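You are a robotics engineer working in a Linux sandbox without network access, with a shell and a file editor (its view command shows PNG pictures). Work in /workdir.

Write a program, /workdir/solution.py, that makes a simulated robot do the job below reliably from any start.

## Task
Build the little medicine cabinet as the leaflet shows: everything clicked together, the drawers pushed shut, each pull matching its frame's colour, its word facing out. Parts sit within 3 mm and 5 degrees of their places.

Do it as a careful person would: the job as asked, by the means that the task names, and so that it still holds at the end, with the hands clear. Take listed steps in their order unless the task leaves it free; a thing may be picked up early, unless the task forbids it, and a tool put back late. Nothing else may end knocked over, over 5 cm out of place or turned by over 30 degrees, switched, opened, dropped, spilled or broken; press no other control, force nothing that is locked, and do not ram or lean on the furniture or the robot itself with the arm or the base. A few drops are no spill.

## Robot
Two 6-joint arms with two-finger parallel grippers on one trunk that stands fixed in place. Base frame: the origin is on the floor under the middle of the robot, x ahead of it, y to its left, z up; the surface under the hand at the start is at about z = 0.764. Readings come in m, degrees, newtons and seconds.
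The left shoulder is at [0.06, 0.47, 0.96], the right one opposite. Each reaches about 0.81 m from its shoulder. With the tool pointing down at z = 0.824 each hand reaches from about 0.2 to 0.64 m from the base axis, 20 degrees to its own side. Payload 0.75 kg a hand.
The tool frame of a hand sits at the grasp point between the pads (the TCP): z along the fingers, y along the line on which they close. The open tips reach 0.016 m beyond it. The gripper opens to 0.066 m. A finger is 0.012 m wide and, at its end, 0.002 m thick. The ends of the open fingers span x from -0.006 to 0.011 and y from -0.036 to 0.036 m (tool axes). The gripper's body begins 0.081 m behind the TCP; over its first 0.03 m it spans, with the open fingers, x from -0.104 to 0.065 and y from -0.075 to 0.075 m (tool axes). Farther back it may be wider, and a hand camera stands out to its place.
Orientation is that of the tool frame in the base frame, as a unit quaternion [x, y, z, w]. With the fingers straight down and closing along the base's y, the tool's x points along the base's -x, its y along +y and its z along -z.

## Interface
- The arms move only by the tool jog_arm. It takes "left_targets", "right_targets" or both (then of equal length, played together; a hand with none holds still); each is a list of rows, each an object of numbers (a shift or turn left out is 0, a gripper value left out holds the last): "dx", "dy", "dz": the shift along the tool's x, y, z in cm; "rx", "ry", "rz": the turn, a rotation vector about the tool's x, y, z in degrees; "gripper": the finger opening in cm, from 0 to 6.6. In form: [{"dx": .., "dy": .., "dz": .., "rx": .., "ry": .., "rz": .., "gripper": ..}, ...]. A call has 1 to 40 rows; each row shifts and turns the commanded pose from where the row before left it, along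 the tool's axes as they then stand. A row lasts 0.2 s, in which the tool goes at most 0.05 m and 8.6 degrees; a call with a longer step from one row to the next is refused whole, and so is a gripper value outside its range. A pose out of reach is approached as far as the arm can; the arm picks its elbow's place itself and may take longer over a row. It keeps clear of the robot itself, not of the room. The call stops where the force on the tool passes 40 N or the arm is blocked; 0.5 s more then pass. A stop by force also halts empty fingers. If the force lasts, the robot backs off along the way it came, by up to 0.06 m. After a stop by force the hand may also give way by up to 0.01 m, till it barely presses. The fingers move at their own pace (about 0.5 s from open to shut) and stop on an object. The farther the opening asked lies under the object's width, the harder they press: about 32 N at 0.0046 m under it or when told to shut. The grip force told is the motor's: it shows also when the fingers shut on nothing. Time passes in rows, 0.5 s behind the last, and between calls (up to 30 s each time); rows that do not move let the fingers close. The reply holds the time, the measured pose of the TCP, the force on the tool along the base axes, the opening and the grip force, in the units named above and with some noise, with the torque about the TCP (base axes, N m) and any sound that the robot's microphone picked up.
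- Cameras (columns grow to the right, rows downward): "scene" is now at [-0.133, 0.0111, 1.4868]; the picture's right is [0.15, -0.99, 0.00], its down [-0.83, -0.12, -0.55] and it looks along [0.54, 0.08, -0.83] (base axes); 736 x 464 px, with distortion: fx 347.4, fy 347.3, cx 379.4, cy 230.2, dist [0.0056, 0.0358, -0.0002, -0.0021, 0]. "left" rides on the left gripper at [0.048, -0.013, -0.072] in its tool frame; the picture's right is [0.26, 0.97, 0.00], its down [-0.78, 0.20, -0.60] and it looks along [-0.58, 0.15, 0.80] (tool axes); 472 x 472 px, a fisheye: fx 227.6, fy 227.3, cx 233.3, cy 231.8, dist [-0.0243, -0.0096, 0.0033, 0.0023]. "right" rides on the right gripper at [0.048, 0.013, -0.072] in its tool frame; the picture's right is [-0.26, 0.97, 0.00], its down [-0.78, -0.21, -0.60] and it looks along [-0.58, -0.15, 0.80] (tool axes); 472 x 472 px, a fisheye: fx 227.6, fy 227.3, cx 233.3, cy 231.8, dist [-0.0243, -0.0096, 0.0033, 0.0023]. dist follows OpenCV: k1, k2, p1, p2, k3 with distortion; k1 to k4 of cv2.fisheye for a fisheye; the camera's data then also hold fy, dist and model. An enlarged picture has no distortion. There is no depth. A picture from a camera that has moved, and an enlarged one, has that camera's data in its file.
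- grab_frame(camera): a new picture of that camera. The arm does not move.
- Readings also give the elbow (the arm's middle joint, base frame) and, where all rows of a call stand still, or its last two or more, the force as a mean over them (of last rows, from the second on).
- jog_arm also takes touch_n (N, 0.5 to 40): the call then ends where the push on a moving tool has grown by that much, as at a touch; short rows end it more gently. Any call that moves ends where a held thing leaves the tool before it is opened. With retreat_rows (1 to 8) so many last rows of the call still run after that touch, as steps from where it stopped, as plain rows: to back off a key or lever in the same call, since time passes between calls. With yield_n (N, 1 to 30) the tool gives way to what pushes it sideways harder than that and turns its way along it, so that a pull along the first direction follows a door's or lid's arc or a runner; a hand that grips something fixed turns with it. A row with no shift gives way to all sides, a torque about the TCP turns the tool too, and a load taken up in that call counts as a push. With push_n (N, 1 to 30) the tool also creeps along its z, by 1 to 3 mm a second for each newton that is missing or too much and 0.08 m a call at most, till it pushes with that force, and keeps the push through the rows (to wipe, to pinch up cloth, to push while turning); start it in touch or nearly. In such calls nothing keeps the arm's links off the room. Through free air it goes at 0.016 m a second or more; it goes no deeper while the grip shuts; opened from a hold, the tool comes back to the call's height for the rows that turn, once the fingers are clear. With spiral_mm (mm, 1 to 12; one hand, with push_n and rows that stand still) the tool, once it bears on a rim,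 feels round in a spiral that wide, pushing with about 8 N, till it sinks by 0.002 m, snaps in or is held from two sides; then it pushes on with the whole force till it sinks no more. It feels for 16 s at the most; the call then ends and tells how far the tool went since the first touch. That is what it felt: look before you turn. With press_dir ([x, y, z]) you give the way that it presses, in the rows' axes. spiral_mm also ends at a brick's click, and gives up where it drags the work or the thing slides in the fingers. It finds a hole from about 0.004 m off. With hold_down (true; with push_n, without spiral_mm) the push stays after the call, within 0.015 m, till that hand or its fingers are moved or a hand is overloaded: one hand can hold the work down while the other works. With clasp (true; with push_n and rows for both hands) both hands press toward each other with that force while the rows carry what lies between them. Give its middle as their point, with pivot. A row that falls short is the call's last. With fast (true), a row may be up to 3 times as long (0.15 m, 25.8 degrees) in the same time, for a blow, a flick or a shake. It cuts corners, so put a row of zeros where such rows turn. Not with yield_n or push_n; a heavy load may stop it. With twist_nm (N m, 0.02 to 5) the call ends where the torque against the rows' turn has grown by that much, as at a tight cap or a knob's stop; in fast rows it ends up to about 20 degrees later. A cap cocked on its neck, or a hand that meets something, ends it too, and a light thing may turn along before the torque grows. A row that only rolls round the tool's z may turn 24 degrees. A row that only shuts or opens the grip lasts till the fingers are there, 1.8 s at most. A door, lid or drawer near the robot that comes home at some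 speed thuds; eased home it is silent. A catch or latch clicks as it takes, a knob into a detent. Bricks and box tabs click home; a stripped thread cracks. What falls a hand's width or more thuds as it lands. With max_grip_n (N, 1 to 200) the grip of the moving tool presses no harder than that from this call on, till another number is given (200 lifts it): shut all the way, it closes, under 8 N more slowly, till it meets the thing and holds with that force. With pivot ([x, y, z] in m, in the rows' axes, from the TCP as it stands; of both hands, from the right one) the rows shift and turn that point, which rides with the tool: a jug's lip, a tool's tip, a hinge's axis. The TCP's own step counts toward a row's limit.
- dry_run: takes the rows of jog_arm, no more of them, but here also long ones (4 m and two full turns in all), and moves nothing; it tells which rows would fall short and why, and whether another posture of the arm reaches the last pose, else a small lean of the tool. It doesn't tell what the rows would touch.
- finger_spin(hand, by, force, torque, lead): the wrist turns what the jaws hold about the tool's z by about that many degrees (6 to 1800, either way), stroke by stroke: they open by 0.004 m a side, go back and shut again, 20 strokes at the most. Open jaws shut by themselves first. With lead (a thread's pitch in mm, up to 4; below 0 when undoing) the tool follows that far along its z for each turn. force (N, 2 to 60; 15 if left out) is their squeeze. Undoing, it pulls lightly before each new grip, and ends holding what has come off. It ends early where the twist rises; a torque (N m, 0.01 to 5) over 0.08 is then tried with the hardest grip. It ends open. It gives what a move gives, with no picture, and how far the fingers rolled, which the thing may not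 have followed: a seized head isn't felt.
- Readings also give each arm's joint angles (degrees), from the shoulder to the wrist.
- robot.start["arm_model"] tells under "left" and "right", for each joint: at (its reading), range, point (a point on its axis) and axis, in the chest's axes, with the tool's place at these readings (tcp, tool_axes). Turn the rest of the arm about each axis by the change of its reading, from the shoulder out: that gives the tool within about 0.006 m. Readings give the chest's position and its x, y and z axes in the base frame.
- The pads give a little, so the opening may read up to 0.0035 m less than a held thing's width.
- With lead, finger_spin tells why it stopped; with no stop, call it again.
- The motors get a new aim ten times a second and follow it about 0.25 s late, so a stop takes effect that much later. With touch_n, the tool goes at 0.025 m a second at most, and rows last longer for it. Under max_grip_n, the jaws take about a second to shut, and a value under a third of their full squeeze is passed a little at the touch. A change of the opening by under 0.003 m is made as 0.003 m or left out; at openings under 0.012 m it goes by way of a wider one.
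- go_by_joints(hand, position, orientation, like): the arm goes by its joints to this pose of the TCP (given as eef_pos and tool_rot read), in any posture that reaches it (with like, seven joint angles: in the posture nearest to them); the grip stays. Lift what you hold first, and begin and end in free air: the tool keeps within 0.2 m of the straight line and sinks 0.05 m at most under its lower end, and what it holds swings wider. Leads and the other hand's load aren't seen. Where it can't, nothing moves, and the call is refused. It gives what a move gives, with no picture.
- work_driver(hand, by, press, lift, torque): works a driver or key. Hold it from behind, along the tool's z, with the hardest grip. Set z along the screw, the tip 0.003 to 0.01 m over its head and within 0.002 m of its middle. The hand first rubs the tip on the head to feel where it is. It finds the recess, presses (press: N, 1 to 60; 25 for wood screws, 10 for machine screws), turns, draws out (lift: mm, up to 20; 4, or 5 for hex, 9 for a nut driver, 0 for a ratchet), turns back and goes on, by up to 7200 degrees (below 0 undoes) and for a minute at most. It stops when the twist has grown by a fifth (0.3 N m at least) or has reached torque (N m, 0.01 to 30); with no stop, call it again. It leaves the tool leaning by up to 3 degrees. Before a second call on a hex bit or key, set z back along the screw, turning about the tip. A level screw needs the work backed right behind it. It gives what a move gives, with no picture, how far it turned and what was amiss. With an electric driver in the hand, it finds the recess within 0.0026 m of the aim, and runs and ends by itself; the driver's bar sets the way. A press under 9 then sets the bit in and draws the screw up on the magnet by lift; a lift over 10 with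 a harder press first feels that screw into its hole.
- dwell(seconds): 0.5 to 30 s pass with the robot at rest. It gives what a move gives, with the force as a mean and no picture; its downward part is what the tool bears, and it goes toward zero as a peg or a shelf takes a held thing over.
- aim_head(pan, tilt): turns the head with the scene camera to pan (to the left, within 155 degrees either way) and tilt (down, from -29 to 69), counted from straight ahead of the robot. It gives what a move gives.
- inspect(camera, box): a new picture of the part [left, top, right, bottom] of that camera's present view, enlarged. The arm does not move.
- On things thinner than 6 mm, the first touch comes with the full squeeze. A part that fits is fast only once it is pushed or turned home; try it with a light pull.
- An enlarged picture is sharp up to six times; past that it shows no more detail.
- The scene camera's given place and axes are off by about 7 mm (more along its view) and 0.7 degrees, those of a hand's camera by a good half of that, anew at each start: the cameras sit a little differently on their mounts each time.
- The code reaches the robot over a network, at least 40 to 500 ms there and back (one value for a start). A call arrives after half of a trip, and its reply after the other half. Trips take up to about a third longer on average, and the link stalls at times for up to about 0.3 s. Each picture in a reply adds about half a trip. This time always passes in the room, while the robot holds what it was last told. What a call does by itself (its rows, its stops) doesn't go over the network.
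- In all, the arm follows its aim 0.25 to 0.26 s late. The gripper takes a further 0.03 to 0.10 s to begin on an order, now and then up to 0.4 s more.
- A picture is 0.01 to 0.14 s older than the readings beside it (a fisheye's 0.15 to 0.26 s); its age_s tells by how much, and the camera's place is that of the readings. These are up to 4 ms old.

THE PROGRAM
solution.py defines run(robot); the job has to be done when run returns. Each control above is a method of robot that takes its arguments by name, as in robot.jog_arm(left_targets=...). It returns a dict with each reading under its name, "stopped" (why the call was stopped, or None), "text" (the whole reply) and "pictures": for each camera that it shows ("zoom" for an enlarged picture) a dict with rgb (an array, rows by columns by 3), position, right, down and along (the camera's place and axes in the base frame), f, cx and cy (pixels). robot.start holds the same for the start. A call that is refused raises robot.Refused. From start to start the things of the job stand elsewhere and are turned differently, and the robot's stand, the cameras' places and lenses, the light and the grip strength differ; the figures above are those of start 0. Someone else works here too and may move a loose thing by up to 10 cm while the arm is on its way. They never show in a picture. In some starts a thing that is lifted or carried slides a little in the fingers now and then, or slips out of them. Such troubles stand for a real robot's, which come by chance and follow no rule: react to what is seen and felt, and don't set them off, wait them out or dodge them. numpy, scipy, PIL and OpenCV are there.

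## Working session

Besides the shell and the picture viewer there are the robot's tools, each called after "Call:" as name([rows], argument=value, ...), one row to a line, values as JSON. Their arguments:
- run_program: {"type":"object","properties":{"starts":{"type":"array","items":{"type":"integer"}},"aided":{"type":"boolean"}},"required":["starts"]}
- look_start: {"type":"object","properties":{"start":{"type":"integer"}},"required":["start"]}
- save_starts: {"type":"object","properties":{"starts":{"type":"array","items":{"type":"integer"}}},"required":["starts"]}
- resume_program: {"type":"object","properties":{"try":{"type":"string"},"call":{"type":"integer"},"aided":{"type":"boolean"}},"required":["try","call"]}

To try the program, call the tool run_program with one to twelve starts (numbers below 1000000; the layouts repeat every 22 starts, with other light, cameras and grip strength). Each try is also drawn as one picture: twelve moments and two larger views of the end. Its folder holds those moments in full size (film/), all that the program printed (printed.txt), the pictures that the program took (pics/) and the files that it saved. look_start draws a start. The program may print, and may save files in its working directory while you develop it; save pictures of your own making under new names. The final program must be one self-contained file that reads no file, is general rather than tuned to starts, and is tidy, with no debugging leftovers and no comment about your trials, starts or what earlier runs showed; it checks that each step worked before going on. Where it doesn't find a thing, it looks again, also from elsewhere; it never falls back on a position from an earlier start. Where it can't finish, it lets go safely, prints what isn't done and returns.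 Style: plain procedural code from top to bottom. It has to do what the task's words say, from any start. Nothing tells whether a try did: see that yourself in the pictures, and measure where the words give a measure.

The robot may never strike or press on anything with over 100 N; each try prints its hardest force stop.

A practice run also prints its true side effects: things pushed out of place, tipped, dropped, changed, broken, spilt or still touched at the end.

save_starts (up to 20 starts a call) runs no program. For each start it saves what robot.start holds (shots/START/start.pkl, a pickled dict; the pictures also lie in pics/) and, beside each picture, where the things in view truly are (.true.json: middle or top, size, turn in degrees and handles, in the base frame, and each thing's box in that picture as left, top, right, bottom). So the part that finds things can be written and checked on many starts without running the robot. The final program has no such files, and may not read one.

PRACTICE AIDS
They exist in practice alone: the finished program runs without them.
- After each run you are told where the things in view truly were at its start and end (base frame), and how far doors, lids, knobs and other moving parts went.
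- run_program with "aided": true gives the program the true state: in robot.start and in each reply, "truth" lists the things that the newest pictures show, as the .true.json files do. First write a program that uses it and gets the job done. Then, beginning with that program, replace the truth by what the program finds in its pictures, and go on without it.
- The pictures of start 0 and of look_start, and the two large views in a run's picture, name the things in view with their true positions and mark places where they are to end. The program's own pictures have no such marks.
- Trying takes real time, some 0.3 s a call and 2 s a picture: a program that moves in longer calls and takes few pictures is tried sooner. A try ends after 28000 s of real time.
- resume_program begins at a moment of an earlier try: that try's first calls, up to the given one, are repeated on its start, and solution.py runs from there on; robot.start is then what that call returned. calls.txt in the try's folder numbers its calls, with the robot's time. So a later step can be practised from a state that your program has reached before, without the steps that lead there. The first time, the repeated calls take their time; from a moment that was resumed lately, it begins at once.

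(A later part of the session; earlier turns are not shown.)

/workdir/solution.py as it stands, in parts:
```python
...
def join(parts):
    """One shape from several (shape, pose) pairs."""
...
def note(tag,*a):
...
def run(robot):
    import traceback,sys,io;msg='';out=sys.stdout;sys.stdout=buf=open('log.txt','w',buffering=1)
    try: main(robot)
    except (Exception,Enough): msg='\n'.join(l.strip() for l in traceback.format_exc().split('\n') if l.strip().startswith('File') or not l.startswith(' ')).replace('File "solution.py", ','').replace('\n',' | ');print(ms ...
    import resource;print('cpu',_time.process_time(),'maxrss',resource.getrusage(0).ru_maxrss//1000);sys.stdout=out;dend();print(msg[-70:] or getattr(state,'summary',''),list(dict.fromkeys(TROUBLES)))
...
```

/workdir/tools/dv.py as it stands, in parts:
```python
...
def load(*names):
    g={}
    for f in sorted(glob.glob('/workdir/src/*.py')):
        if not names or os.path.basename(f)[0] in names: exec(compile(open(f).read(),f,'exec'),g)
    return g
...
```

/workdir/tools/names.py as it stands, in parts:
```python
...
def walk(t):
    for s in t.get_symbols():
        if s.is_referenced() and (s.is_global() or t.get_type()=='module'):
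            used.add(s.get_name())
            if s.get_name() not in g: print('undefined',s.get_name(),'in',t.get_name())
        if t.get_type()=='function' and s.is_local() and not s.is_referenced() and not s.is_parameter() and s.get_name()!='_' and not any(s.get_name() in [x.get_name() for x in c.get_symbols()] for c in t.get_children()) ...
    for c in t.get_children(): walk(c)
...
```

```bash
cd /workdir; cat > tools/final.py <<'EOF'
"""Builds the final solution.py from src/*.py, without the note(...) calls."""
import ast, glob, re, sys
text = "".join(open(f).read() for f in sorted(glob.glob("/workdir/src/*.py")))
tree = ast.parse(text)
drop = set()
def is_note(n):
    return isinstance(n, ast.Expr) and isinstance(n.value, ast.Call) and getattr(n.value.func, "id", "") == "note"
for n in ast.walk(tree):
    if is_note(n) or (isinstance(n, (ast.For, ast.If)) and not n.orelse and all(is_note(b) for b in n.body)):
        drop |= set(range(n.lineno, n.end_lineno + 1))
out = "".join(l for i, l in enumerate(text.splitlines(True), 1) if i not in drop)
out = re.sub(r"\n{4,}", "\n\n\n", out)
compile(out, "solution.py", "exec")
assert "note(" not in out
open(sys.argv[1] if len(sys.argv) > 1 else "/workdir/solution.py", "w").write(out)
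print(len(out.splitlines()), "lines")
EOF
python3 tools/final.py /tmp/final.py; awk '/^# -+ moving/{exit} {print}' /tmp/final.py
```

```text
1967 lines
from contextlib import suppress
from functools import cache
from itertools import product
from types import SimpleNamespace

import cv2
import numpy as np
from scipy.optimize import least_squares
from scipy.spatial import ConvexHull
from scipy.spatial.transform import Rotation

# Lengths are in mm and angles in degrees; poses are 4 x 4 matrices.
X, Y, Z = np.eye(3)
UPRIGHT = np.eye(4)
inv = np.linalg.inv
norm = np.linalg.norm


# ---------------------------------------------------------------- poses

def turn(vector):
    return Rotation.from_rotvec(vector, degrees=True).as_matrix()


def turn_vector(matrix):
    return Rotation.from_matrix(matrix[:3, :3]).as_rotvec(degrees=True)


def pose(position=(0, 0, 0), rotation=np.eye(3)):
    result = np.eye(4)
    result[:3, :3] = rotation
    result[:3, 3] = position
    return result


def shift(x=0, y=0, z=0):
    return pose((x, y, z))


def spin(vector):
    return pose(rotation=turn(vector))


def apply(frame, points):
    return np.asarray(points, float) @ frame[:3, :3].T + frame[:3, 3]


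def unit(vectors):
    return vectors / np.maximum(norm(vectors, axis=-1, keepdims=True), 1e-12)


def gap_between(a, b):
    """Shift and turn that lead from pose a to pose b, along a's axes."""
    step = inv(a) @ b
    return np.r_[step[:3, 3], turn_vector(step)]


def moved(frame, gap):
    return frame @ pose(gap[:3], turn(gap[3:]))


def carried(frame):
    """Turns a small gap along the axes of `frame` into one along the axes that `frame` is given in."""
    rotation, lever = frame[:3, :3], np.cross(np.eye(3), frame[:3, 3])
    return np.block([[rotation, np.radians(lever @ rotation)], [0 * rotation, rotation]])


def heading(frame):
    return np.degrees(np.arctan2(frame[1, 0] - frame[0, 1], frame[0, 0] + frame[1, 1]))


# ---------------------------------------------------------------- shapes of the parts
# A part's x points to the cabinet's back, its y to the left and its z up.

COLOURS = ("blue", "green", "yellow")


def block(x, y, z):
    return [(a, b, c) for a in x for b in y for c in z]


def post(y, rings, x=0.0):
    angles = np.radians(np.arange(0, 360, 18))
    return [(x + r * np.cos(a), y + r * np.sin(a), z) for r, z in rings for a in angles]


def make_shape(colour, pieces, spacing):
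    """Convex pieces (corners, edge radius) -> their planes, and samples of the outer edges."""
    solids, samples = [], []
    for corners, radius in pieces:
        hull = ConvexHull(np.array(corners, float))
        planes = hull.equations
        solids.append(np.unique(planes.round(5) + 0.0, axis=0))
        for face, neighbours in enumerate(hull.neighbors):
            for k, other in enumerate(neighbours):
                if other < face or planes[face, :3] @ planes[other, :3] > 0.9999:
                    continue
                a, b = hull.points[np.delete(hull.simplices[face], k)]
                count = max(1, round(norm(b - a) / spacing))
                for s in (np.arange(count) + 0.5) / count:
                    samples.append(np.r_[a + s * (b - a), unit(b - a), planes[face, :3], planes[other, :3], radius])
    samples = np.array(samples)
    point, along, first = samples[:, 0:3], samples[:, 3:6], samples[:, 6:9]
    angles = np.radians(np.arange(7.5, 360, 15))[:, None, None]
    ring = np.cos(angles) * first + np.sin(angles) * np.cross(along, first)
    probes = point + 0.1 * ring
    filled = np.any([(probes @ s[:, :3].T + s[:, 3] < 0).all(-1) for s in solids], axis=0)
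    count = filled.sum(0)
    smooth = (first * samples[:, 9:12]).sum(1) > 0.9
    keep = (count < 22) & ((count != 12) | smooth)
    samples[count >= 12, 12] = 0
    outward = unit((ring * ~filled[..., None]).sum(0))
    samples = np.c_[samples, outward, smooth | (samples[:, 12] > 2)][keep]
    return {"solids": solids, "colours": [colour] * len(solids), "edges": samples,
            "corners": [np.array(corners, float) for corners, _ in pieces]}


def frame_shape(colour):
    """Origin: the middle of the rim."""
    pieces = [block((-58, 58), (side * 52, side * 56), (-46.5, 0)) for side in (-1, 1)]
    pieces += [block((54, 58), (-52, 52), (-46.5, 0)),
               block((-58, -54), (-52, 52), (-6, 0)),
               block((-58, 58), (-56, 56), (-49.6, -46.5))]
    pieces += [block((-53.7, 53.7), (-51.7, 51.7), (-55.1, -49.6))] * (colour != "blue")
    return make_shape(colour, [(piece, 1.0) for piece in pieces], 4)


def top_shape():
    """Origin: the middle of the face that rests on the upper frame."""
    pieces = [(block((-58, 58), (side * 51.7, side * 56), (2.5, 16)), 0.6) for side in (-1, 1)]
    pieces += [(block((side * 53.7, side * 58), (-51.7, 51.7), (2.5, 16)), 0.6) for side in (-1, 1)]
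    pieces += [(block((-58, 58), (-56, 56), (0.2, 2.5)), 0.6), (block((-53.7, 53.7), (-51.7, 51.7), (-5, 0.2)), 1.0)]
    pieces += [(post(side * 28, [(3.7, 2.5), (3.7, 11.2), (3, 12.2)]), 0) for side in (-1, 1)]
    return make_shape("white", pieces, 4)


def drawer_shape():
    """Origin: the middle of the front's lower edge, on its inner face."""
    pieces = [(block((-3.3, 0), (-55, 55), (0, 42)), 0.6),
              (block((-23, -3.3), (-20, 20), (0.6, 3.5)), 0.6),
              (block((0, 107.3), (-48.2, 48.2), (0, 3)), 0),
              (block((107.3, 110.2), (-48.2, 48.2), (3, 33.3)), 0)]
    pieces += [(block((0, 106.5), (side * 48.2, side * 51), (0, 36.7)) + block([110.2], [side * 48.2], (0, 36.7)), 0)
               for side in (-1, 1)]
    pieces += [(post(side * 11, [(3, 3.5), (3, 7), (2.2, 12.1)], -14), 0) for side in (-1, 1)]
    return make_shape("white", pieces, 4)


def handle_shape():
    """Origin: between the feet."""
    pieces = [(block((-7.75, 7.75), (-37.55, 37.55), (28.5, 41.35)), 3)]
    pieces += [(post(side * 28, [(7.86, 0), (7.86, 30.5)]), 0) for side in (-1, 1)]
    return make_shape("red", pieces, 2)


def pull_shape(colour):
    """Origin: between the holes. The word is on the front."""
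    return make_shape(colour, [(block((-8, 8), (-21, 21), (0, 21.2)), 0.9)], 1.2)


@cache
def finger_shape(opening):
    """The fingers' ends in the tool's frame."""
    outline = [(-1, 0, 16), (9, 0, 16), (-1, 1.6, 16), (9, 1.6, 16),
               (-13.6, 3.4, -20), (16.6, 3.4, -20), (16, 17.3, -20), (-13.6, 17.3, -20)]
    pieces = [([(x, side * (opening / 2 + y), z) for x, y, z in outline], 0) for side in (-1, 1)]
    shape = make_shape("black", pieces, 1.0)
    shape["edges"] = shape["edges"][shape["edges"][:, 2] > -12]
    return shape


@cache
def hand_shape(opening):
    """The fingers and, with a margin round them, the rail, wrist and cameras, in the tool's frame."""
    tip = block((-1, 9), (0, 2), [16]) + block((-14, 17), (0, 18), [-20])
    root = tip[4:] + block((-25, 25), (0, 31), [-55]) + block((-22, 22), (-10, 20), [-81])
    pieces = [[(x, side * (opening / 2 + y), z) for x, y, z in piece] for piece in (tip, root) for side in (-1, 1)]
    pieces += [block((-29, 29), (-80, 80), (-115, -76)),
               block((-36, 36), (-38, 38), (-225, -115)),
               block((-108, -29), (-28, 28), (-140, -89)),
               block((29, 67), (-28, 28), (-100, -64))]
    return make_shape("black", [(piece, 0) for piece in pieces], 7)


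def join(parts):
    """One shape from several (shape, pose) pairs."""
    whole = {"solids": [], "colours": [], "edges": [], "corners": []}
    for shape, place in parts:
        whole["solids"] += [planes @ inv(place) for planes in shape["solids"]]
        whole["colours"] += shape["colours"]
        whole["corners"] += [apply(place, corners) for corners in shape["corners"]]
        edges = shape["edges"].copy()
        for i in (0, 3, 6, 9, 13):
            edges[:, i:i + 3] = edges[:, i:i + 3] @ place[:3, :3].T
        edges[:, :3] += place[:3, 3]
        whole["edges"].append(edges)
    whole["edges"] = np.concatenate(whole["edges"])
    return whole


def middle_of(shape):
    corners = np.concatenate(shape["corners"])
    return (corners.min(0) + corners.max(0)) / 2


def around(shape, place, margin):
    """Corners of a box round the shape."""
    corners = np.concatenate(shape["corners"])
    return apply(place, block(*zip(corners.min(0) - margin, corners.max(0) + margin)))


# ---------------------------------------------------------------- pictures

def camera_pose(picture):
    axes = np.c_[picture["right"], picture["down"], picture["along"]]
    return pose(np.array(picture["position"]) * 1000, Rotation.from_matrix(axes).as_matrix())


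def project(picture, points):
    """Pixels of points given in the camera's frame."""
    x, y, z = np.moveaxis(np.asarray(points, float), -1, 0)
    if picture.get("model") == "fisheye":
        k = picture["dist"]
        r = np.maximum(np.hypot(x, y), 1e-9)
        t = np.arctan2(r, z)
        s = np.minimum(t, 1.3) ** 2
        scale = t * (1 + s * (k[0] + s * (k[1] + s * (k[2] + s * k[3])))) / r
        a, b = x * scale, y * scale
    else:
        a, b = x / np.maximum(z, 1), y / np.maximum(z, 1)
        if "dist" in picture:
            k = picture["dist"]
            s = a * a + b * b
            scale = 1 + s * (k[0] + s * (k[1] + s * k[4]))
            a, b = (a * scale + 2 * k[2] * a * b + k[3] * (s + 2 * a * a),
                    b * scale + k[2] * (s + 2 * b * b) + 2 * k[3] * a * b)
    return np.stack([picture["cx"] + picture["f"] * a, picture["cy"] + picture.get("fy", picture["f"]) * b], -1)


def sample(image, pixels):
    grid = pixels.astype(np.float32).reshape(len(pixels), -1, 2)
    values = cv2.remap(image, grid, None, cv2.INTER_LINEAR, borderMode=cv2.BORDER_REPLICATE)
    return values.reshape(pixels.shape[:-1] + image.shape[2:])


def first_hit(solids, eye, points):
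    """For rays from the eye through the points: where they first meet a solid (1 = at the point), and which."""
    rays = points - eye
    nearest, which = np.full(len(points), np.inf), np.full(len(points), -1)
    for index, planes in enumerate(solids):
        slope = rays @ planes[:, :3].T
        where = -(planes[:, :3] @ eye + planes[:, 3]) / np.where(np.abs(slope) < 1e-9, 1e-9, slope)
        enter = np.where(slope < 0, where, -np.inf).max(1)
        leave = np.where(slope >= 0, where, np.inf).min(1)
        hit = (enter < leave) & (enter > 0) & (enter < nearest)
        nearest[hit], which[hit] = enter[hit], index
    return nearest, which


def visible_edges(shape, place, screens=()):
    """Edge samples seen from the camera: points, directions, the piece to either side of each, and the colour behind."""
    eye = inv(place)[:3, 3]
    edges = shape["edges"]
    point, along, first, second = (edges[:, i:i + 3] for i in (0, 3, 6, 9))
    radius, outward, smooth = edges[:, 12:13], edges[:, 13:16], edges[:, 16] > 0
    ray = unit(point - eye)
    outline = (first * ray).sum(1) * (second * ray).sum(1) < 0
    across = unit(np.cross(along, ray))
    across *= np.sign((across * outward).sum(1, keepdims=True) + 1e-9)
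    keep = (outline | ~smooth) & (np.abs((along * ray).sum(1)) < 0.97)
    keep &= first_hit(shape["solids"], eye, point + 0.15 * outward)[0] > 1
    behind = np.full(len(point), "none", "U6")
    for other, other_place in screens:
        to_other = inv(other_place) @ place
        where, which = first_hit(other["solids"], apply(to_other, eye), apply(to_other, (point + outward)[keep]))
        behind[keep] = np.where(which < 0, behind[keep], np.array(other["colours"])[which])
        keep[keep] = where > 1
    rounded = point + radius * (np.where(outline[:, None], across, unit(first + second)) - first - second)
    inner = first_hit(shape["solids"], eye, (point - 0.6 * across)[keep])[1]
    outer = first_hit(shape["solids"], eye, (point + 0.6 * across)[keep])[1]
    return rounded[keep], along[keep], across[keep], inner, outer, behind[keep], np.flatnonzero(keep)


def ramp(values, low, high):
    return np.clip((values - low) / (high - low), 0, 1)


def colour_maps(picture):
    """How much each pixel looks like each colour of the kit, like the board and like the black hand."""
    if "maps" not in picture:
        rgb = cv2.GaussianBlur(picture["rgb"].astype(np.float32), (0, 0), 0.8)
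        logs = np.log(rgb + 5)
        a, b = logs[..., 0] - logs[..., 1], logs[..., 2] - logs[..., 1]
        bright = rgb.max(2)
        grey = ramp(np.abs(a), 0.3, 0.15) * ramp(np.abs(b), 0.35, 0.2)
        blue = ramp(b - a, 0.25, 0.5) * ramp(b, 0.1, 0.3)
        picture["maps"] = {
            "blue": blue,
            "green": ramp(a, -0.15, -0.4) * ramp(b, -0.15, -0.35),
            "yellow": ramp(b, -0.7, -1.0) * ramp(a, -0.15, 0) * ramp(a, 0.6, 0.45),
            "red": ramp(a, 0.45, 0.8) * ramp(b, 0.45, 0.25),
            "white": ramp(a - b, 0.42, 0.28) * ramp(b, 0.45, 0.25) * ramp(a, -0.4, -0.2) * ramp(bright, 45, 70),
            "wood": ramp(a - b, 0.25, 0.35) * ramp(b, -0.9, -0.7) * ramp(a, -0.05, 0.03) * ramp(a, 0.5, 0.4),
            "black": grey * ramp(bright, 65, 50) * (1 - blue),
            "smooth": rgb}
    return picture["maps"]


def tones(rgb):
    """Brightness and hue on a scale that does not change with the light."""
    logs = np.log(rgb + 5)
    return np.concatenate([np.log(rgb.mean(-1, keepdims=True) + 20), 0.5 * (logs[..., ::2] - logs[..., 1:2])], -1)


def edge_evidence(picture, shape, place, screens, reach):
    """For each edge sample: how its pixel moves with the pose, and the evidence for and against an edge across it."""
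    maps = colour_maps(picture)
    points, along, across, inner, outer, behind, index = visible_edges(shape, place, screens)
    seen = apply(place, points)
    pixel = project(picture, seen)
    moves = np.stack([project(picture, seen + 0.1 * axis) - pixel for axis in place[:3, :3].T], -1) * 10
    tangent = unit(np.einsum("nij,nj->ni", moves, along))
    normal = tangent[:, ::-1] * (1, -1)
    normal *= np.sign(np.einsum("ni,nij,nj->n", normal, moves, across))[:, None]
    slope = np.einsum("ni,nij->nj", normal, moves)
    slopes = np.c_[slope, np.radians(np.cross(points - middle_of(shape), slope))]
    height, width = picture["rgb"].shape[:2]
    keep = (pixel > 3).all(1) & (pixel < (width - 4, height - 4)).all(1) & (seen[:, 2] > 10) & (inner >= 0)
    if "black" in shape["colours"]:
        keep &= outer < 0
    if keep.sum() < 12:
        return None
    facing = (shape["edges"][index, 6:12].reshape(-1, 2, 3) * unit(inv(place)[:3, 3] - points)[:, None]).sum(2)
    mirroring = ramp(np.where(facing > 0, facing, 1).min(1), 0.45, 0.25)[:, None]
    pixel, tangent, normal, inner, outer, behind, mirroring = (
        values[keep] for values in (pixel, tangent, normal, inner, outer, behind, mirroring))
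    side = int(np.clip(picture["f"] / norm(seen, axis=1).mean(), 3, 6))
    offsets = np.arange(-reach - side, reach + side + 1)
    line = pixel[:, None] + offsets[:, None] * normal[:, None]
    strips = [sample(maps["smooth"], line + step * tangent[:, None]) for step in (-3, 0, 3)]
    profile = np.mean(strips, axis=0)
    steep = norm(profile[:, 2:] - profile[:, :-2], axis=2)
    crest = (steep / np.maximum(cv2.dilate(steep, np.ones((1, 5), np.uint8)), 1e-6)) ** 4
    rise = norm(tones(profile[:, 2:]) - tones(profile[:, :-2]), axis=2) / 2
    slant = norm(tones(strips[2]) - tones(strips[0]), axis=2)[:, 1:-1] / 6
    rise = cv2.dilate(np.maximum(rise - 1.5 * slant, 0), np.ones((1, 3), np.uint8))
    evidence = (crest * rise ** 2 / (rise ** 2 + 0.012 ** 2) * (0.6 + 0.4 * np.tanh(rise / 0.06)))[:, side - 1:1 - side]
    colours = np.array(shape["colours"] + ["none"])
    seen_as = {colour: sample(values, line) for colour, values in maps.items() if colour != "smooth"}
    free = 1 - seen_as["black"] * ("black" not in shape["colours"])
    against = np.zeros_like(evidence)
    for colour in set(shape["colours"]):
        inside, outside = colours[inner] == colour, colours[outer] == colour
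        unlike = np.max([seen_as[other] * (0.5 if other == "white" else 1) for other in seen_as if other != colour], 0)
        possible = 0.1 + 0.9 * np.maximum(seen_as[colour], 0.8 * (1 - unlike * (1 - 0.7 * mirroring)))
        evidence[inside] *= possible[inside, :-2 * side]
        evidence[outside] *= possible[outside, 2 * side:]
        rim = inside & (outer < 0) & (behind != colour)
        evidence[rim] *= 1 - (0.6 if colour == "white" else 0.85) * seen_as[colour][rim, 2 * side:]
        if colour in (*COLOURS, "red"):
            against[rim] += 0.6 * seen_as[colour][rim, 2 * side:]
            against[inside] += 0.4 * (seen_as["wood"] * (1 - mirroring) * (1 - seen_as[colour]))[inside, :-2 * side]
    clear = free[:, :-2 * side] * free[:, 2 * side:]
    evidence *= np.where((outer < 0)[:, None], 0.3 + 0.7 * clear, clear)
    return slopes[keep], evidence, clear[:, reach], pixel, against


def fit_shape(picture, shape, guess, spread, screens=(), trust=None):
    """Pose of a shape in the camera's frame from its edges.

    spread: how far the guess may be off, as (mm, degrees) or per axis of the shape.
    Returns the pose, the share of its edges that were found, and the error's covariance.
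    """
    spread = np.repeat(spread, 6 // len(spread)).astype(float)
    middle = pose(middle_of(shape))
    place, share, hessian = guess, 0.0, np.diag(spread ** -2)
    scale = picture["f"] / max(norm((guess @ middle)[:3, 3]), 60)
    size = norm(np.ptp(np.concatenate(shape["corners"]), axis=0)) / 2
    width = (spread[:3].max() + np.radians(spread[3:].max()) * size * 0.5) * scale
    prior = np.diag((spread if trust is None else np.repeat(trust, 6 // len(trust))) ** -2.0)
    random = np.random.default_rng(0)
    for stage in (1, 0.4, 0.15, 0, 0):
        reach = int(np.clip(2 * stage * width, 7, 110))
        found = edge_evidence(picture, shape, place, screens, reach)
        if found is None:
            return guess, 0.0, np.diag(spread ** 2)
        slopes, evidence, clear, _, against = found
        offsets = np.arange(-reach, reach + 1)
        drift = gap_between(guess @ middle, place @ middle)
        rows = np.arange(len(slopes))
        steps = np.zeros((1, 6))
        blur = max(stage * width / 6, 1.0)
        if stage * width > 2:
            table = cv2.GaussianBlur(cv2.dilate(evidence - 0.5 * against, np.ones((1, 2 * int(blur / 2) + 1), np.uint8)),
                                     (2 * int(2 * blur) + 1, 1), blur / 1.5)
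            tries = random.normal(size=(2500, 6)) * spread * stage * random.uniform(0.2, 1, (2500, 1))
            columns = np.clip(np.rint(tries @ slopes.T).astype(int), -reach, reach) + reach
            for index in np.argsort(-table[rows, columns].sum(1))[:150]:
                if len(steps) < 10 and np.abs((steps - tries[index]) @ slopes.T).mean(1).min() > 0.8 * blur:
                    steps = np.r_[steps, tries[index:index + 1]]
        best = None
        for step in steps:
            for sigma in np.geomspace(1.5 * blur, max(blur / 3, 1.0), 7):
                expected = slopes @ step
                weight = evidence * np.exp(-0.5 * ((offsets - expected[:, None]) / sigma) ** 2)
                total = weight.sum(1)
                target = (weight @ offsets) / np.maximum(total, 1e-9)
                weighted = slopes.T * (total / (total + 0.3)) / (4 + sigma ** 2 + (sigma - 1) ** 2 * len(rows) / 30)
                matrix = weighted @ slopes + prior
                step = step + np.linalg.solve(matrix, 1.5 * weighted @ (target - expected) - prior @ (drift + step))
            columns = np.clip(np.rint(slopes @ step).astype(int), -reach, reach) + reach
            score = (weight.max(1) - against[rows, columns]).sum() - 2 * (drift + step) @ prior @ (drift + step)
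            if best is None or score > best[0]:
                best = score, step, matrix, weight.max(1)
        _, step, hessian, support = best
        place = place @ middle @ pose(step[:3], turn(step[3:])) @ inv(middle)
        share = (support > 0.2).sum() / max(clear.sum(), 0.35 * len(clear))
    return place, share, inv(hessian)


def silhouettes(picture, shape, place, scale=1.0):
    """Masks of the shape's colours as the camera would see them."""
    height, width = picture["rgb"].shape[:2]
    labels = np.zeros((round(height * scale), round(width * scale)), np.uint8)
    names = sorted(set(shape["colours"]))
    pieces = [(apply(place, corners), colour) for corners, colour in zip(shape["corners"], shape["colours"])]
    for corners, colour in sorted(pieces, key=lambda piece: -norm(piece[0].mean(0))):
        if corners[:, 2].min() > 5:
            pixels = np.clip(project(picture, corners) * scale, -3000, 3000)
            cv2.fillConvexPoly(labels, cv2.convexHull(np.int32(pixels * 8)), names.index(colour) + 1, shift=3)
    return {name: (labels == index + 1).astype(np.float32) for index, name in enumerate(names)}


def centre_by_colour(picture, shape, guess, reach):
    """Turns a guess about the camera till it lies on its colours, by up to `reach` mm.

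    Returns it and how well the colours match (0 to 1).
    """
    middle = apply(guess, middle_of(shape))
    per_mm = picture["f"] / norm(middle)
    scale = min(1.0, 1.0 / per_mm, 40 / (reach * per_mm))
    pad = int(reach * per_mm * scale) + 1
    maps = colour_maps(picture)
    hidden = maps["black"] * ("black" not in shape["colours"])
    score, area = 0, 1e-6
    for colour, mask in silhouettes(picture, shape, guess, scale).items():
        signed = cv2.resize(2 * maps[colour] - 1 + hidden, mask.shape[::-1], interpolation=cv2.INTER_AREA)
        band = 2 * int(max(1, 3 * per_mm * scale)) + 1
        template = 1.5 * mask - 0.5 * cv2.dilate(mask, np.ones((band, band), np.uint8))
        score = score + cv2.matchTemplate(np.pad(signed, pad), template, cv2.TM_CCORR)
        area += np.abs(template).sum()
    score = score / area - 0.03 * (np.hypot(*np.mgrid[-pad:pad + 1, -pad:pad + 1]) / pad) ** 2
    best = np.unravel_index(score.argmax(), score.shape)
    wanted = (np.array(best[::-1]) - pad) / scale
    moves = np.stack([project(picture, middle + axis) - project(picture, middle) for axis in (X, Y, Z)], -1)
    step = np.linalg.lstsq(np.r_[moves, [unit(middle)]], np.r_[wanted, 0], rcond=None)[0]
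    return spin(np.degrees(np.cross(unit(middle), step) / norm(middle))) @ guess, score.max()


# ---------------------------------------------------------------- the arms' geometry

UPPER_ARM, UPPER_ARM_BEND, FOREARM, HAND_LENGTH = 305.85, 11.23, 300.0, 199.7
LOW = np.array([-150, -90, 18, -165, 8, -168])
HIGH = np.array([150, 68, 168, 165, 122, 168])
SHOULDER = {"left": np.array([60.0, 470, 960]), "right": np.array([60.0, -470, 960])}


def about(axis, degrees):
    c, s = np.cos(np.radians(degrees)), np.sin(np.radians(degrees))
    i, j = (2, 0) if axis == "y" else (0, 1)
    matrix = np.zeros(np.shape(degrees) + (3, 3)) + np.eye(3)
    matrix[..., i, i], matrix[..., i, j], matrix[..., j, i], matrix[..., j, j] = c, -s, s, c
    return matrix


def arm_points(hand, q):
    """Elbow, wrist and the tool's pose at these joint angles."""
    base = about("z", q[0])
    elbow = SHOULDER[hand] + base @ about("y", q[1] + UPPER_ARM_BEND)[:, 2] * UPPER_ARM
    forearm = base @ about("y", q[1] + q[2])
    wrist = elbow + forearm[:, 2] * FOREARM
    axes = forearm @ about("z", q[3]) @ about("y", q[4]) @ about("z", q[5])
    return elbow, wrist, pose(wrist + axes[:, 2] * HAND_LENGTH, axes)


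def tool_at(hand, q):
    return arm_points(hand, q)[2]


def joints_for(hand, tools):
    """Joint angles for one or many tool poses. Towards a pose that is too far, the arm is stretched out."""
    x, y, z = np.moveaxis(tools[..., :3, 3] - tools[..., :3, 2] * HAND_LENGTH - SHOULDER[hand], -1, 0)
    bend = np.arccos(np.clip((x * x + y * y + z * z - UPPER_ARM ** 2 - FOREARM ** 2) / (2 * UPPER_ARM * FOREARM), -1, 1))
    lift = np.arctan2(np.hypot(x, y), z) - np.arctan2(FOREARM * np.sin(bend), UPPER_ARM + FOREARM * np.cos(bend))
    waist, lift, bend = np.degrees([np.arctan2(y, x), lift, bend])
    m = np.swapaxes(about("z", waist) @ about("y", lift + bend), -1, -2) @ tools[..., :3, :3]
    wrist = np.degrees([np.arctan2(m[..., 1, 2], m[..., 0, 2]), np.arccos(np.clip(m[..., 2, 2], -1, 1)),
                        np.arctan2(m[..., 2, 1], -m[..., 2, 0])])
    return np.stack([waist, lift - UPPER_ARM_BEND, bend + UPPER_ARM_BEND, *wrist], -1)


def within_limits(q, margin=0):
    return np.minimum(q - LOW, HIGH - q).min(-1) >= margin


def jacobian(hand, q):
    """Shift (mm) and turn (degrees) of the tool along the base axes for each degree of each joint."""
    here = tool_at(hand, q)
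    nudged = [tool_at(hand, q + 0.01 * step) for step in np.eye(6)]
    return 100 * np.array([np.r_[(m - here)[:3, 3], turn_vector(m @ inv(here))] for m in nudged]).T
```

```bash
cd /workdir; cat src/f_look.py src/g_find.py
```

```text
# ---------------------------------------------------------------- looking

def photograph(camera, points=None):
    """A picture, enlarged round these points (in the camera's frame) where that helps."""
    if points is not None:
        lens = state.lens[camera]
        size = np.array(lens["rgb"].shape[1::-1])
        pixels = np.clip(project(lens, points), 0, size - 1)
        half = max((np.ptp(pixels, axis=0) / size).max() / 2, 0.075) * size
        if half[0] < 0.37 * size[0] or camera == "scene":
            half = np.minimum(half, size / 2)
            centre = np.clip((pixels.min(0) + pixels.max(0)) / 2, half, size - half)
            box = [int(v) for v in np.r_[centre - half, centre + half]]
            return take_readings(state.robot.inspect(camera=camera, box=box))["pictures"]["zoom"]
    return take_readings(state.robot.grab_frame(camera=camera))["pictures"][camera]


def eye(camera):
    """True pose of a camera."""
    return state.head if camera == "scene" else tool(camera) @ state.mount[camera]


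def look(camera, shape, guess, spread, screens=(), picture=None, trust=None, astray=0):
    """Pose of a shape as a camera sees it, the share of its edges that were found, and the error's covariance.

    astray: how far the shape may be from the guess, if that is more than its edges can be followed.
    """
    if picture is None:
        picture = photograph(camera, around(shape, inv(eye(camera)) @ guess, 4 + max(spread[0], astray)))
    to_camera = inv(eye(camera))
    screens = [(other, to_camera @ place) for other, place in screens if in_front(to_camera, other, place, shape, guess)]
    starts = [to_camera @ guess]
    if astray:
        starts.append(centre_by_colour(picture, shape, starts[0], 1.5 * astray)[0])
    fits = [fit_shape(picture, shape, start, spread, screens, trust) for start in starts]
    place, share, covariance = max(fits, key=lambda fit: fit[1])
    note("look", camera, picture, shape, place, share, gap_between(starts[0], place), screens)
    return eye(camera) @ place, share, covariance


def in_front(to_camera, screen, screen_place, shape, place):
    """Whether one shape may hide some of another."""
    balls = []
    for corners in (around(screen, to_camera @ screen_place, 0), around(shape, to_camera @ place, 0)):
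        centre = corners.mean(0)
        balls.append((centre, np.arcsin(min(1, norm(corners[0] - centre) / norm(centre)))))
    (a, half_a), (b, half_b) = balls
    return np.arccos(np.clip(unit(a) @ unit(b), -1, 1)) < half_a + half_b


def find_mount(hand):
    """Finds where the camera sits on the hand from the open fingers in its picture."""
    fingers = finger_shape(state.gap[hand])
    guess = inv(state.told_mount[hand])
    picture = photograph(hand, apply(guess, block((-10, 14), (-50, 50), (0, 20))))
    fits = [fit_shape(picture, fingers, guess @ shift(z=z), (5, 0.2)) for z in (0, -6, 6)]
    place, share, _ = max(fits, key=lambda fit: fit[1])
    note("mount", hand, picture, fingers, place, share, gap_between(guess, place))
    if share > 0.8:
        state.mount[hand] = inv(place)
    return share > 0.8


def hand_and_load(hand):
    fingers = [(finger_shape(round(state.gap[hand])), tool(hand))]
    return fingers + [(load.shape, load.place) for load in state.held.values() if load is not None]


def hands():
    return [(hand_shape(round(state.gap[hand])), tool(hand)) for hand in SHOULDER]


def is_held(part):
    return any(part is load for load in state.held.values())


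def take_bearings(hand):
    """Finds the pose of a hand's camera from the known things in its picture, and learns the arm's errors from it."""
    to_camera = inv(eye(hand))
    things = [(shape, place) for shape, place in known_things(state.held[hand] or state.held[other_hand(hand)])
              for centre in [apply(to_camera @ place, middle_of(shape))] if unit(centre)[2] > 0.55 and centre[2] < 380]
    if sum(np.ptp(around(shape, UPRIGHT, 0), axis=0).max() for shape, _ in things) < 100:
        return False
    scenery, new = join(things), len(state.sightings[hand]) < 3
    place, share, covariance = look(hand, scenery, UPRIGHT, (8, 3) if new else (4, 1.5), hand_and_load(hand),
                                    photograph(hand), (20, 6), astray=25 * new)
    if share < 0.5:
        return False
    middle = pose(middle_of(scenery))
    weight = np.linalg.cholesky(inv(4 * covariance + np.diag(np.repeat((1.2, 0.3), 3) ** 2))).T
    state.sightings[hand].append((state.joints[hand], to_camera @ place @ middle, middle, weight))
    learn_errors(hand)
    return True


def learn_errors(hand):
    """Fits the joints' zero errors to all that the hand's camera has seen, most closely to what it saw last."""
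    sightings = state.sightings[hand][-12:]

    def misfit(errors):
        gaps = [weight @ gap_between(true_tool(hand, q, errors) @ state.mount[hand] @ seen, place)
                for q, seen, place, weight in sightings]
        gaps[-1] *= 2.5
        return np.r_[np.ravel(gaps), errors / (1.5, 1.5, 1.5, 2.5, 2.5, 2.5, 8, 8, 3)]

    before = tool(hand)
    state.errors[hand] = least_squares(misfit, state.errors[hand], loss="soft_l1", f_scale=3).x
    note("errors", hand, state.errors[hand], "shift", gap_between(before, tool(hand)))

# ---------------------------------------------------------------- finding the parts

BOARD = 773.0
WORK_AREA = block((200, 640), (-330, 660), (BOARD, BOARD + 50))
ON_FRONT, ON_BACK, ON_SIDE = spin((0, -90, 0)), spin((0, 90, 0)), spin((90, 0, 0))
RESTS = {"frame": [shift(z=55.3)], "top": [shift(z=5)], "drawer": [UPRIGHT],
         "handle": [UPRIGHT, shift(z=7.85) @ ON_FRONT],
         "pull": [shift(z=8) @ ON_FRONT, UPRIGHT, shift(z=21) @ ON_SIDE]}
SET_DOWN = {**RESTS, "pull": RESTS["pull"][:2] + [shift(z=8) @ ON_BACK]}


def make_parts():
    kit = [(colour + " frame", frame_shape(colour)) for colour in COLOURS]
    kit += [("top", top_shape()), ("handle", handle_shape())]
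    kit += [(count + " drawer", drawer_shape()) for count in ("first", "second", "third")]
    kit += [(colour + " pull", pull_shape(colour)) for colour in COLOURS]
    return {name: SimpleNamespace(name=name, kind=name.split()[-1], shape=shape, middle=middle_of(shape), place=None,
                                  grasps=grasps_of(name.split()[-1], shape), unread=False, level=None, pushes=0)
            for name, shape in kit}


def cabinet():
    """The blue frame with all that has been fitted to it."""
    return state.parts["blue frame"]


def slot(level, out=0):
    return shift(-58 - out, 0, 50 * level - 46.9)


def drawers_in_cabinet(but=None):
    return [(drawer.shape, slot(level, drawer.out)) for level, drawer in state.drawers.items() if level != but]


def placed(things, place):
    return [(shape, place @ seat) for shape, seat in things]


def on_plane(camera, picture, pixels, height):
    """Points at this height that an enlarged picture shows at these pixels."""
    pixels, place = np.atleast_2d(pixels), eye(camera)
    rays = np.c_[(pixels - (picture["cx"], picture["cy"])) / picture["f"], np.ones(len(pixels))] @ place[:3, :3].T
    return place[:3, 3] + rays * (height - place[2, 3]) / rays[:, 2:]


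def find_board(picture):
    """Corners of the wooden board."""
    wood = cv2.morphologyEx(np.uint8(colour_maps(picture)["wood"] > 0.5), cv2.MORPH_OPEN, np.ones((5, 5), np.uint8))
    count, labels, stats, _ = cv2.connectedComponentsWithStats(cv2.morphologyEx(wood, cv2.MORPH_CLOSE, np.ones((9, 9), np.uint8)))
    if count < 2:
        raise Stuck("the kit's board is not in view")
    pixels = np.argwhere(labels == 1 + stats[1:, cv2.CC_STAT_AREA].argmax())[:, ::-1]
    corners = cv2.boxPoints(cv2.minAreaRect(np.float32(on_plane("scene", picture, pixels, BOARD)[:, :2])))
    return np.c_[corners, np.full(4, BOARD)]


def inside_board(points):
    """How far points lie within the board's outline."""
    edges = unit(np.roll(state.board, -1, 0) - state.board)
    inward = np.cross(Z, edges)
    inward *= np.sign(inward[0] @ (state.board.mean(0) - state.board[0]))
    return (points @ inward.T - (state.board * inward).sum(1)).min(-1)


def resting_trust(place, across, upright):
    """How far a thing that rests on the board may be from a guess, along and about each of its own axes."""
    vertical = np.abs(place[2, :3]) > 0.7
    return np.r_[np.where(vertical, upright[0], across[0]), np.where(vertical, across[1], upright[1])]


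def guesses_at(camera, picture, part, pixel):
    """The poses in which the part's outline best covers a patch of its colour."""
    to_camera, middle = inv(eye(camera)), part.middle
    size = norm(np.ptp(around(part.shape, UPRIGHT, 0), axis=0))
    guesses = []
    for rest in RESTS[part.kind]:
        row = []
        for yaw in range(0, 180 if part.kind in ("top", "pull") else 360, 10):
            place = shift(z=BOARD) @ spin(yaw * Z) @ rest
            height = apply(place, middle)[2]
            place[:3, 3] += on_plane(camera, picture, pixel, height)[0] - apply(place, middle)
            seen, score = centre_by_colour(picture, part.shape, to_camera @ place, 0.3 * size)
            place[:3, 3] += on_plane(camera, picture, project(picture, apply(seen, middle)), height)[0] - apply(place, middle)
            row.append((score, place))
        scores = np.array([score for score, _ in row])
        guesses += [guess for k, guess in enumerate(row) if guess[0] >= scores.take(range(k - 3, k + 4), mode="wrap").max()]
    return [place for _, place in sorted(guesses, key=lambda guess: -guess[0])[:5]]


def unexplained(camera, picture, colour):
    """Where a picture has a colour that none of the known parts accounts for."""
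    patches = colour_maps(picture)[colour]
    for shape, place in known_things():
        for name, mask in silhouettes(picture, shape, inv(eye(camera)) @ place).items():
            if colour in (name, "white"):
                patches = patches * (1 - cv2.dilate(mask, np.ones((5, 5), np.uint8)))
    return patches


def search(parts, camera="scene"):
    """Looks for parts on all of the board that a camera sees. Those that are not found get no place."""
    for part in parts:
        part.place = None
    if camera == "scene":
        wide = photograph(camera, apply(inv(state.head), WORK_AREA))
        state.board = find_board(wide)
    else:
        wide = photograph(camera, np.array(block((-80, 80), (-80, 80), [100])))
    height, width = wide["rgb"].shape[:2]
    points = on_plane(camera, wide, np.argwhere(np.ones((height, width)))[:, ::-1], BOARD + 12).reshape(height, width, 3)
    near, per_mm = inside_board(points), wide["f"] / norm(points[height // 2, width // 2] - eye(camera)[:3, 3])
    for kinds, radius, margin in ((("frame",), 35, 20), (("drawer", "top"), 35, 0), (("handle",), 8, 60), (("pull",), 6, 60)):
        for colour in sorted({part.shape["colours"][0] for part in parts if part.kind in kinds}):
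            wanted = [part for part in parts if part.kind in kinds and part.shape["colours"][0] == colour]
            untried = np.float32(near > -margin)
            for _ in range(len(wanted) + 4):
                blurred = cv2.GaussianBlur(unexplained(camera, wide, colour) * untried, (0, 0), radius * per_mm)
                _, strength, _, pixel = cv2.minMaxLoc(blurred)
                missing = {part.kind: part for part in wanted[::-1] if part.place is None}
                if not missing or strength < 0.2:
                    break
                if not identify(camera, wide, pixel, missing.values()):
                    cv2.circle(untried, pixel, int(1.5 * radius * per_mm + 5), 0, -1)


def known_things(but=None):
    return [(part.shape, part.place) for part in state.parts.values() if part.place is not None and part is not but]


def identify(camera, wide, pixel, parts):
    """Takes a close look at a patch of colour and gives the part that fits it its place."""
    guesses = [(part, guess) for part in parts for guess in guesses_at(camera, wide, part, pixel)]
    part, guess = guesses[0]
    picture = photograph(camera, around(part.shape, inv(eye(camera)) @ guess, 22))
    screens = known_things() + ([] if camera == "scene" else hand_and_load(camera))
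    fits = []
    for part, guess in guesses:
        trust = resting_trust(guess, (20, 20), state.head_doubt if camera == "scene" else (4, 1.5))
        spread = resting_trust(guess, (5, 10) if part.kind in ("handle", "pull") else (12, 6), (3, 0.7))
        fits.append((*look(camera, part.shape, guess, spread, screens, picture, trust)[:2], part))
    place, share, part = max(fits, key=lambda fit: fit[1])
    if share < 0.75 and state.ready:
        askew = [(*look(camera, part.shape, guess, spread, screens, picture, (25, 25))[:2], part)
                 for part, guess in guesses for spread in ((10, 8), (12, 14))]
        place, share, part = max(fits + [fit for fit in askew if fit[1] > share + 0.1], key=lambda fit: fit[1])
        ray, sunk = apply(place, part.middle) - eye(camera)[:3, 3], BOARD - lowest(part.shape, place)
        place = pose(ray * max(sunk - 2, 0) / ray[2]) @ place
    colour = part.shape["colours"][0]
    outline = silhouettes(wide, part.shape, inv(eye(camera)) @ place)[colour]
    filled = (unexplained(camera, wide, colour) * outline).sum() / (outline.sum() + 1)
    note("filled", part.name, share, filled)
    if share < (0.6 if camera == "scene" else 0.75) or filled < 0.35:
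        return False
    part.place, part.unread = place, part.kind == "pull"
    part.picture = {key: value for key, value in picture.items() if key != "maps"}
    return True


def lowest(shape, place):
    return apply(place, np.concatenate(shape["corners"]))[:, 2].min()


def lies_flat(part):
    return np.abs(part.place[2, :3]).max() > np.cos(np.radians(3)) and lowest(part.shape, part.place) < BOARD + 9


def read_pull(camera, part):
    """Of the poses in which a pull has the same outline, gives it the one that its seam, holes and word show."""
    to_camera, middle = inv(eye(camera)), pose(part.middle)
    if unit(apply(to_camera @ part.place, part.middle))[2] < 0.75:
        return
    picture = photograph(camera, around(part.shape, to_camera @ part.place, 22))
    place, share, _ = look(camera, part.shape, part.place, (3, 2), (), picture, (10, 3), 15)
    if share < 0.65:
        return
    spots = np.array(block(np.arange(-6, 6.1, 0.4), np.arange(-18, 18.1, 0.6), (-10.6, 10.6))
                     + block((-8, 8), np.arange(-18, 18.1, 0.6), np.arange(-8.4, 8.5, 0.4)))
    faces = np.where(np.abs(spots) == (8, 0.1, 10.6), np.sign(spots), 0)
    view = to_camera @ place @ middle
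    facing = (faces * unit(inv(view)[:3, 3] - spots)).sum(1)
    shade = -np.log(sample(picture["rgb"].astype(np.float32), project(picture, apply(view, spots))).sum(1) + 30)
    weight = np.where(facing > 0.2, facing, 0)
    for face in np.unique(faces, axis=0):
        on_face = (faces == face).all(1)
        shade[on_face] -= np.median(shade[on_face])
    flips, misfits = (UPRIGHT, spin(180 * X), spin(180 * Y), spin(180 * Z)), []
    for flip in flips:
        x, y, z = (apply(flip, spots) + part.middle).T
        holes = (z < 0.1) & (np.abs(x) < 3) & (np.abs(np.abs(y) - 11) < 3)
        seam = np.exp(-((z - 9.5) / 0.6) ** 2)
        word = (x < -7.9) & (np.abs(z - 13.5) < 2.3) & (np.abs(y) < 16)
        misfit = np.clip(shade, -0.15, 0.6) - 0.5 * holes - 0.25 * seam - 0.35 * word
        misfits.append(weight @ misfit ** 2 / max(weight.sum(), 1))
    note("faces", np.round(1000 * np.array(misfits), 1))
    best, second = np.argsort(misfits)[:2]
    part.place, part.unread = part.place @ middle @ flips[best] @ inv(middle), misfits[second] - misfits[best] < 0.004


def level_head():
    """Corrects the height and tilt of the head's camera so that the large parts stand level on the board."""
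    large = [part for part in state.parts.values() if part.kind in ("frame", "top", "drawer") and part.place is not None]
    centre = state.board.mean(0)

    def correction(values):
        return pose(centre + values[0] * Z, turn((*values[1:], 0))) @ pose(-centre)

    def misfit(values):
        feet = [correction(values) @ part.place @ inv(RESTS[part.kind][0]) for part in large]
        return np.r_[np.ravel([(foot[2, 3] - BOARD, *(200 * foot[2, :2])) for foot in feet]), values / (10, 1, 1)]

    fix = correction(least_squares(misfit, np.zeros(3), loss="soft_l1").x)
    state.head, state.head_doubt = fix @ state.head, (0.7, 0.4)
    state.board = apply(fix, state.board) * (1, 1, 0) + BOARD * Z
    for part in large:
        foot = fix @ part.place @ inv(RESTS[part.kind][0])
        ray = (foot - state.head)[:3, 3]
        guess = pose(foot[:3, 3] + ray * (BOARD - foot[2, 3]) / ray[2], turn(heading(foot) * Z)) @ RESTS[part.kind][0]
        trust = resting_trust(guess, (20, 20), state.head_doubt)
        part.place = look("scene", part.shape, guess, resting_trust(guess, (3, 2), (1, 0.4)), known_things(part), part.picture, trust)[0]
        part.picture = None


def look_for(part, shape, screens):
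    """Looks with the head's camera whether a part is near its place."""
    upright = (0.7, 0.4) if part is cabinet() else (3, 3)
    spread, trust = resting_trust(part.place, (5, 4), upright), resting_trust(part.place, (20, 20), upright)
    place, share, _ = look("scene", shape, part.place, spread, screens + hands(), None, trust, astray=25)
    if share > 0.68:
        part.place = place
    return share > 0.68


def check_cabinet():
    """Measures where the cabinet stands. Returns whether it is still near its place."""
    whole = cabinet()
    found = look_for(whole, join(state.body), known_things(whole) + placed(drawers_in_cabinet(), whole.place))
    whole.place = shift(*whole.place[:2, 3], BOARD) @ spin(heading(whole.place) * Z) @ RESTS["frame"][0]
    return found


def check_drawers():
    """Measures how far the cabinet's drawers are out. One that is found lying elsewhere becomes a loose part again."""
    whole = cabinet()
    picture = photograph("scene", apply(inv(state.head), around(whole.shape, whole.place, 25)))
    others = known_things(whole) + hands()
    body = look("scene", join(state.body), whole.place, (2, 2, 2, 0.1, 0.1, 0.5),
                others + placed(drawers_in_cabinet(), whole.place), picture, (5, 5, 5, 0.03, 0.03, 2))[0]
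    for level, drawer in sorted(state.drawers.items(), reverse=True):
        screens = others + placed(state.body + drawers_in_cabinet(level), body)
        best = 0.5, None
        for out in (drawer.out, *range(0, 110, 12)):
            sag = 0.2 + max(out - 25, 0) / 8
            leeway = np.array([5, 1, sag, 0.2, sag, 0.6])
            place, share, _ = look("scene", drawer.shape, body @ slot(level, out), leeway, screens, picture, leeway)
            best = max(best, (share, -gap_between(body @ slot(level), place)[0]), key=lambda fit: fit[0])
            if share > 0.7:
                break
        note("drawer", level, *best)
        if best[1] is not None:
            drawer.out = max(best[1], 0)
        elif not any(other.out > 10 for other in state.drawers.values() if other is not drawer):
            drawer.place = None
            find([drawer])
            if drawer.place is not None:
                state.parts[drawer.name] = state.drawers.pop(level)
    note("truth", "small drawer", "blue drawer frame")
    whole.shape = join(state.body + drawers_in_cabinet())


def find(parts):
    """Finds those of the parts that have no place and reads the pulls: with the head's camera, else with a hand's."""
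    middle, parts = state.board.mean(0), [part for part in parts if not is_held(part)]
    views = [("scene", None)] + [(hand, middle + way * Y) for way in (-280, -90, 100, 290) for hand in SHOULDER]
    for camera, point in views + views[:1]:
        lost = [part for part in parts if part.place is None]
        if not lost and not any(part.unread for part in parts):
            break
        if camera == "scene":
            clear_hands()
        elif not overlook(camera, point):
            continue
        note("lost", camera, [part.name for part in lost])
        if lost:
            search(lost, camera)
        for part in parts:
            if part.place is not None and part.unread:
                read_pull(camera, part)
    clear_hands()


def refresh():
    """Checks with the head's camera that the parts are where they were, and looks for those that are not."""
    whole = cabinet()
    if not is_held(whole):
        if whole.place is None or not check_cabinet():
            whole.place = None
            find([whole])
            if whole.place is None or not check_cabinet():
                raise Stuck("the blue frame is not found")
        if state.drawers:
            check_drawers()
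    wide = photograph("scene", apply(inv(state.head), WORK_AREA))
    for part in state.parts.values():
        if part.place is not None and part is not whole and not is_held(part):
            share = share_shown(wide, part.shape, part.place, known_things(part))
            if share is not None and share < 0.7 and not look_for(part, part.shape, known_things(part)):
                part.place = None
    find(state.parts.values())


def share_shown(picture, shape, place, screens):
    """The share of a shape's edges that a picture of the head's camera shows in place, or None if the shape is hidden."""
    to_camera = inv(state.head)
    found = edge_evidence(picture, shape, to_camera @ place, placed(screens, to_camera), 3)
    if found is None or found[2].sum() < 30:
        return None
    note("there", shape["colours"][0], (found[1].max(1) > 0.2).sum() / found[2].sum())
    return (found[1].max(1) > 0.2).sum() / found[2].sum()
```

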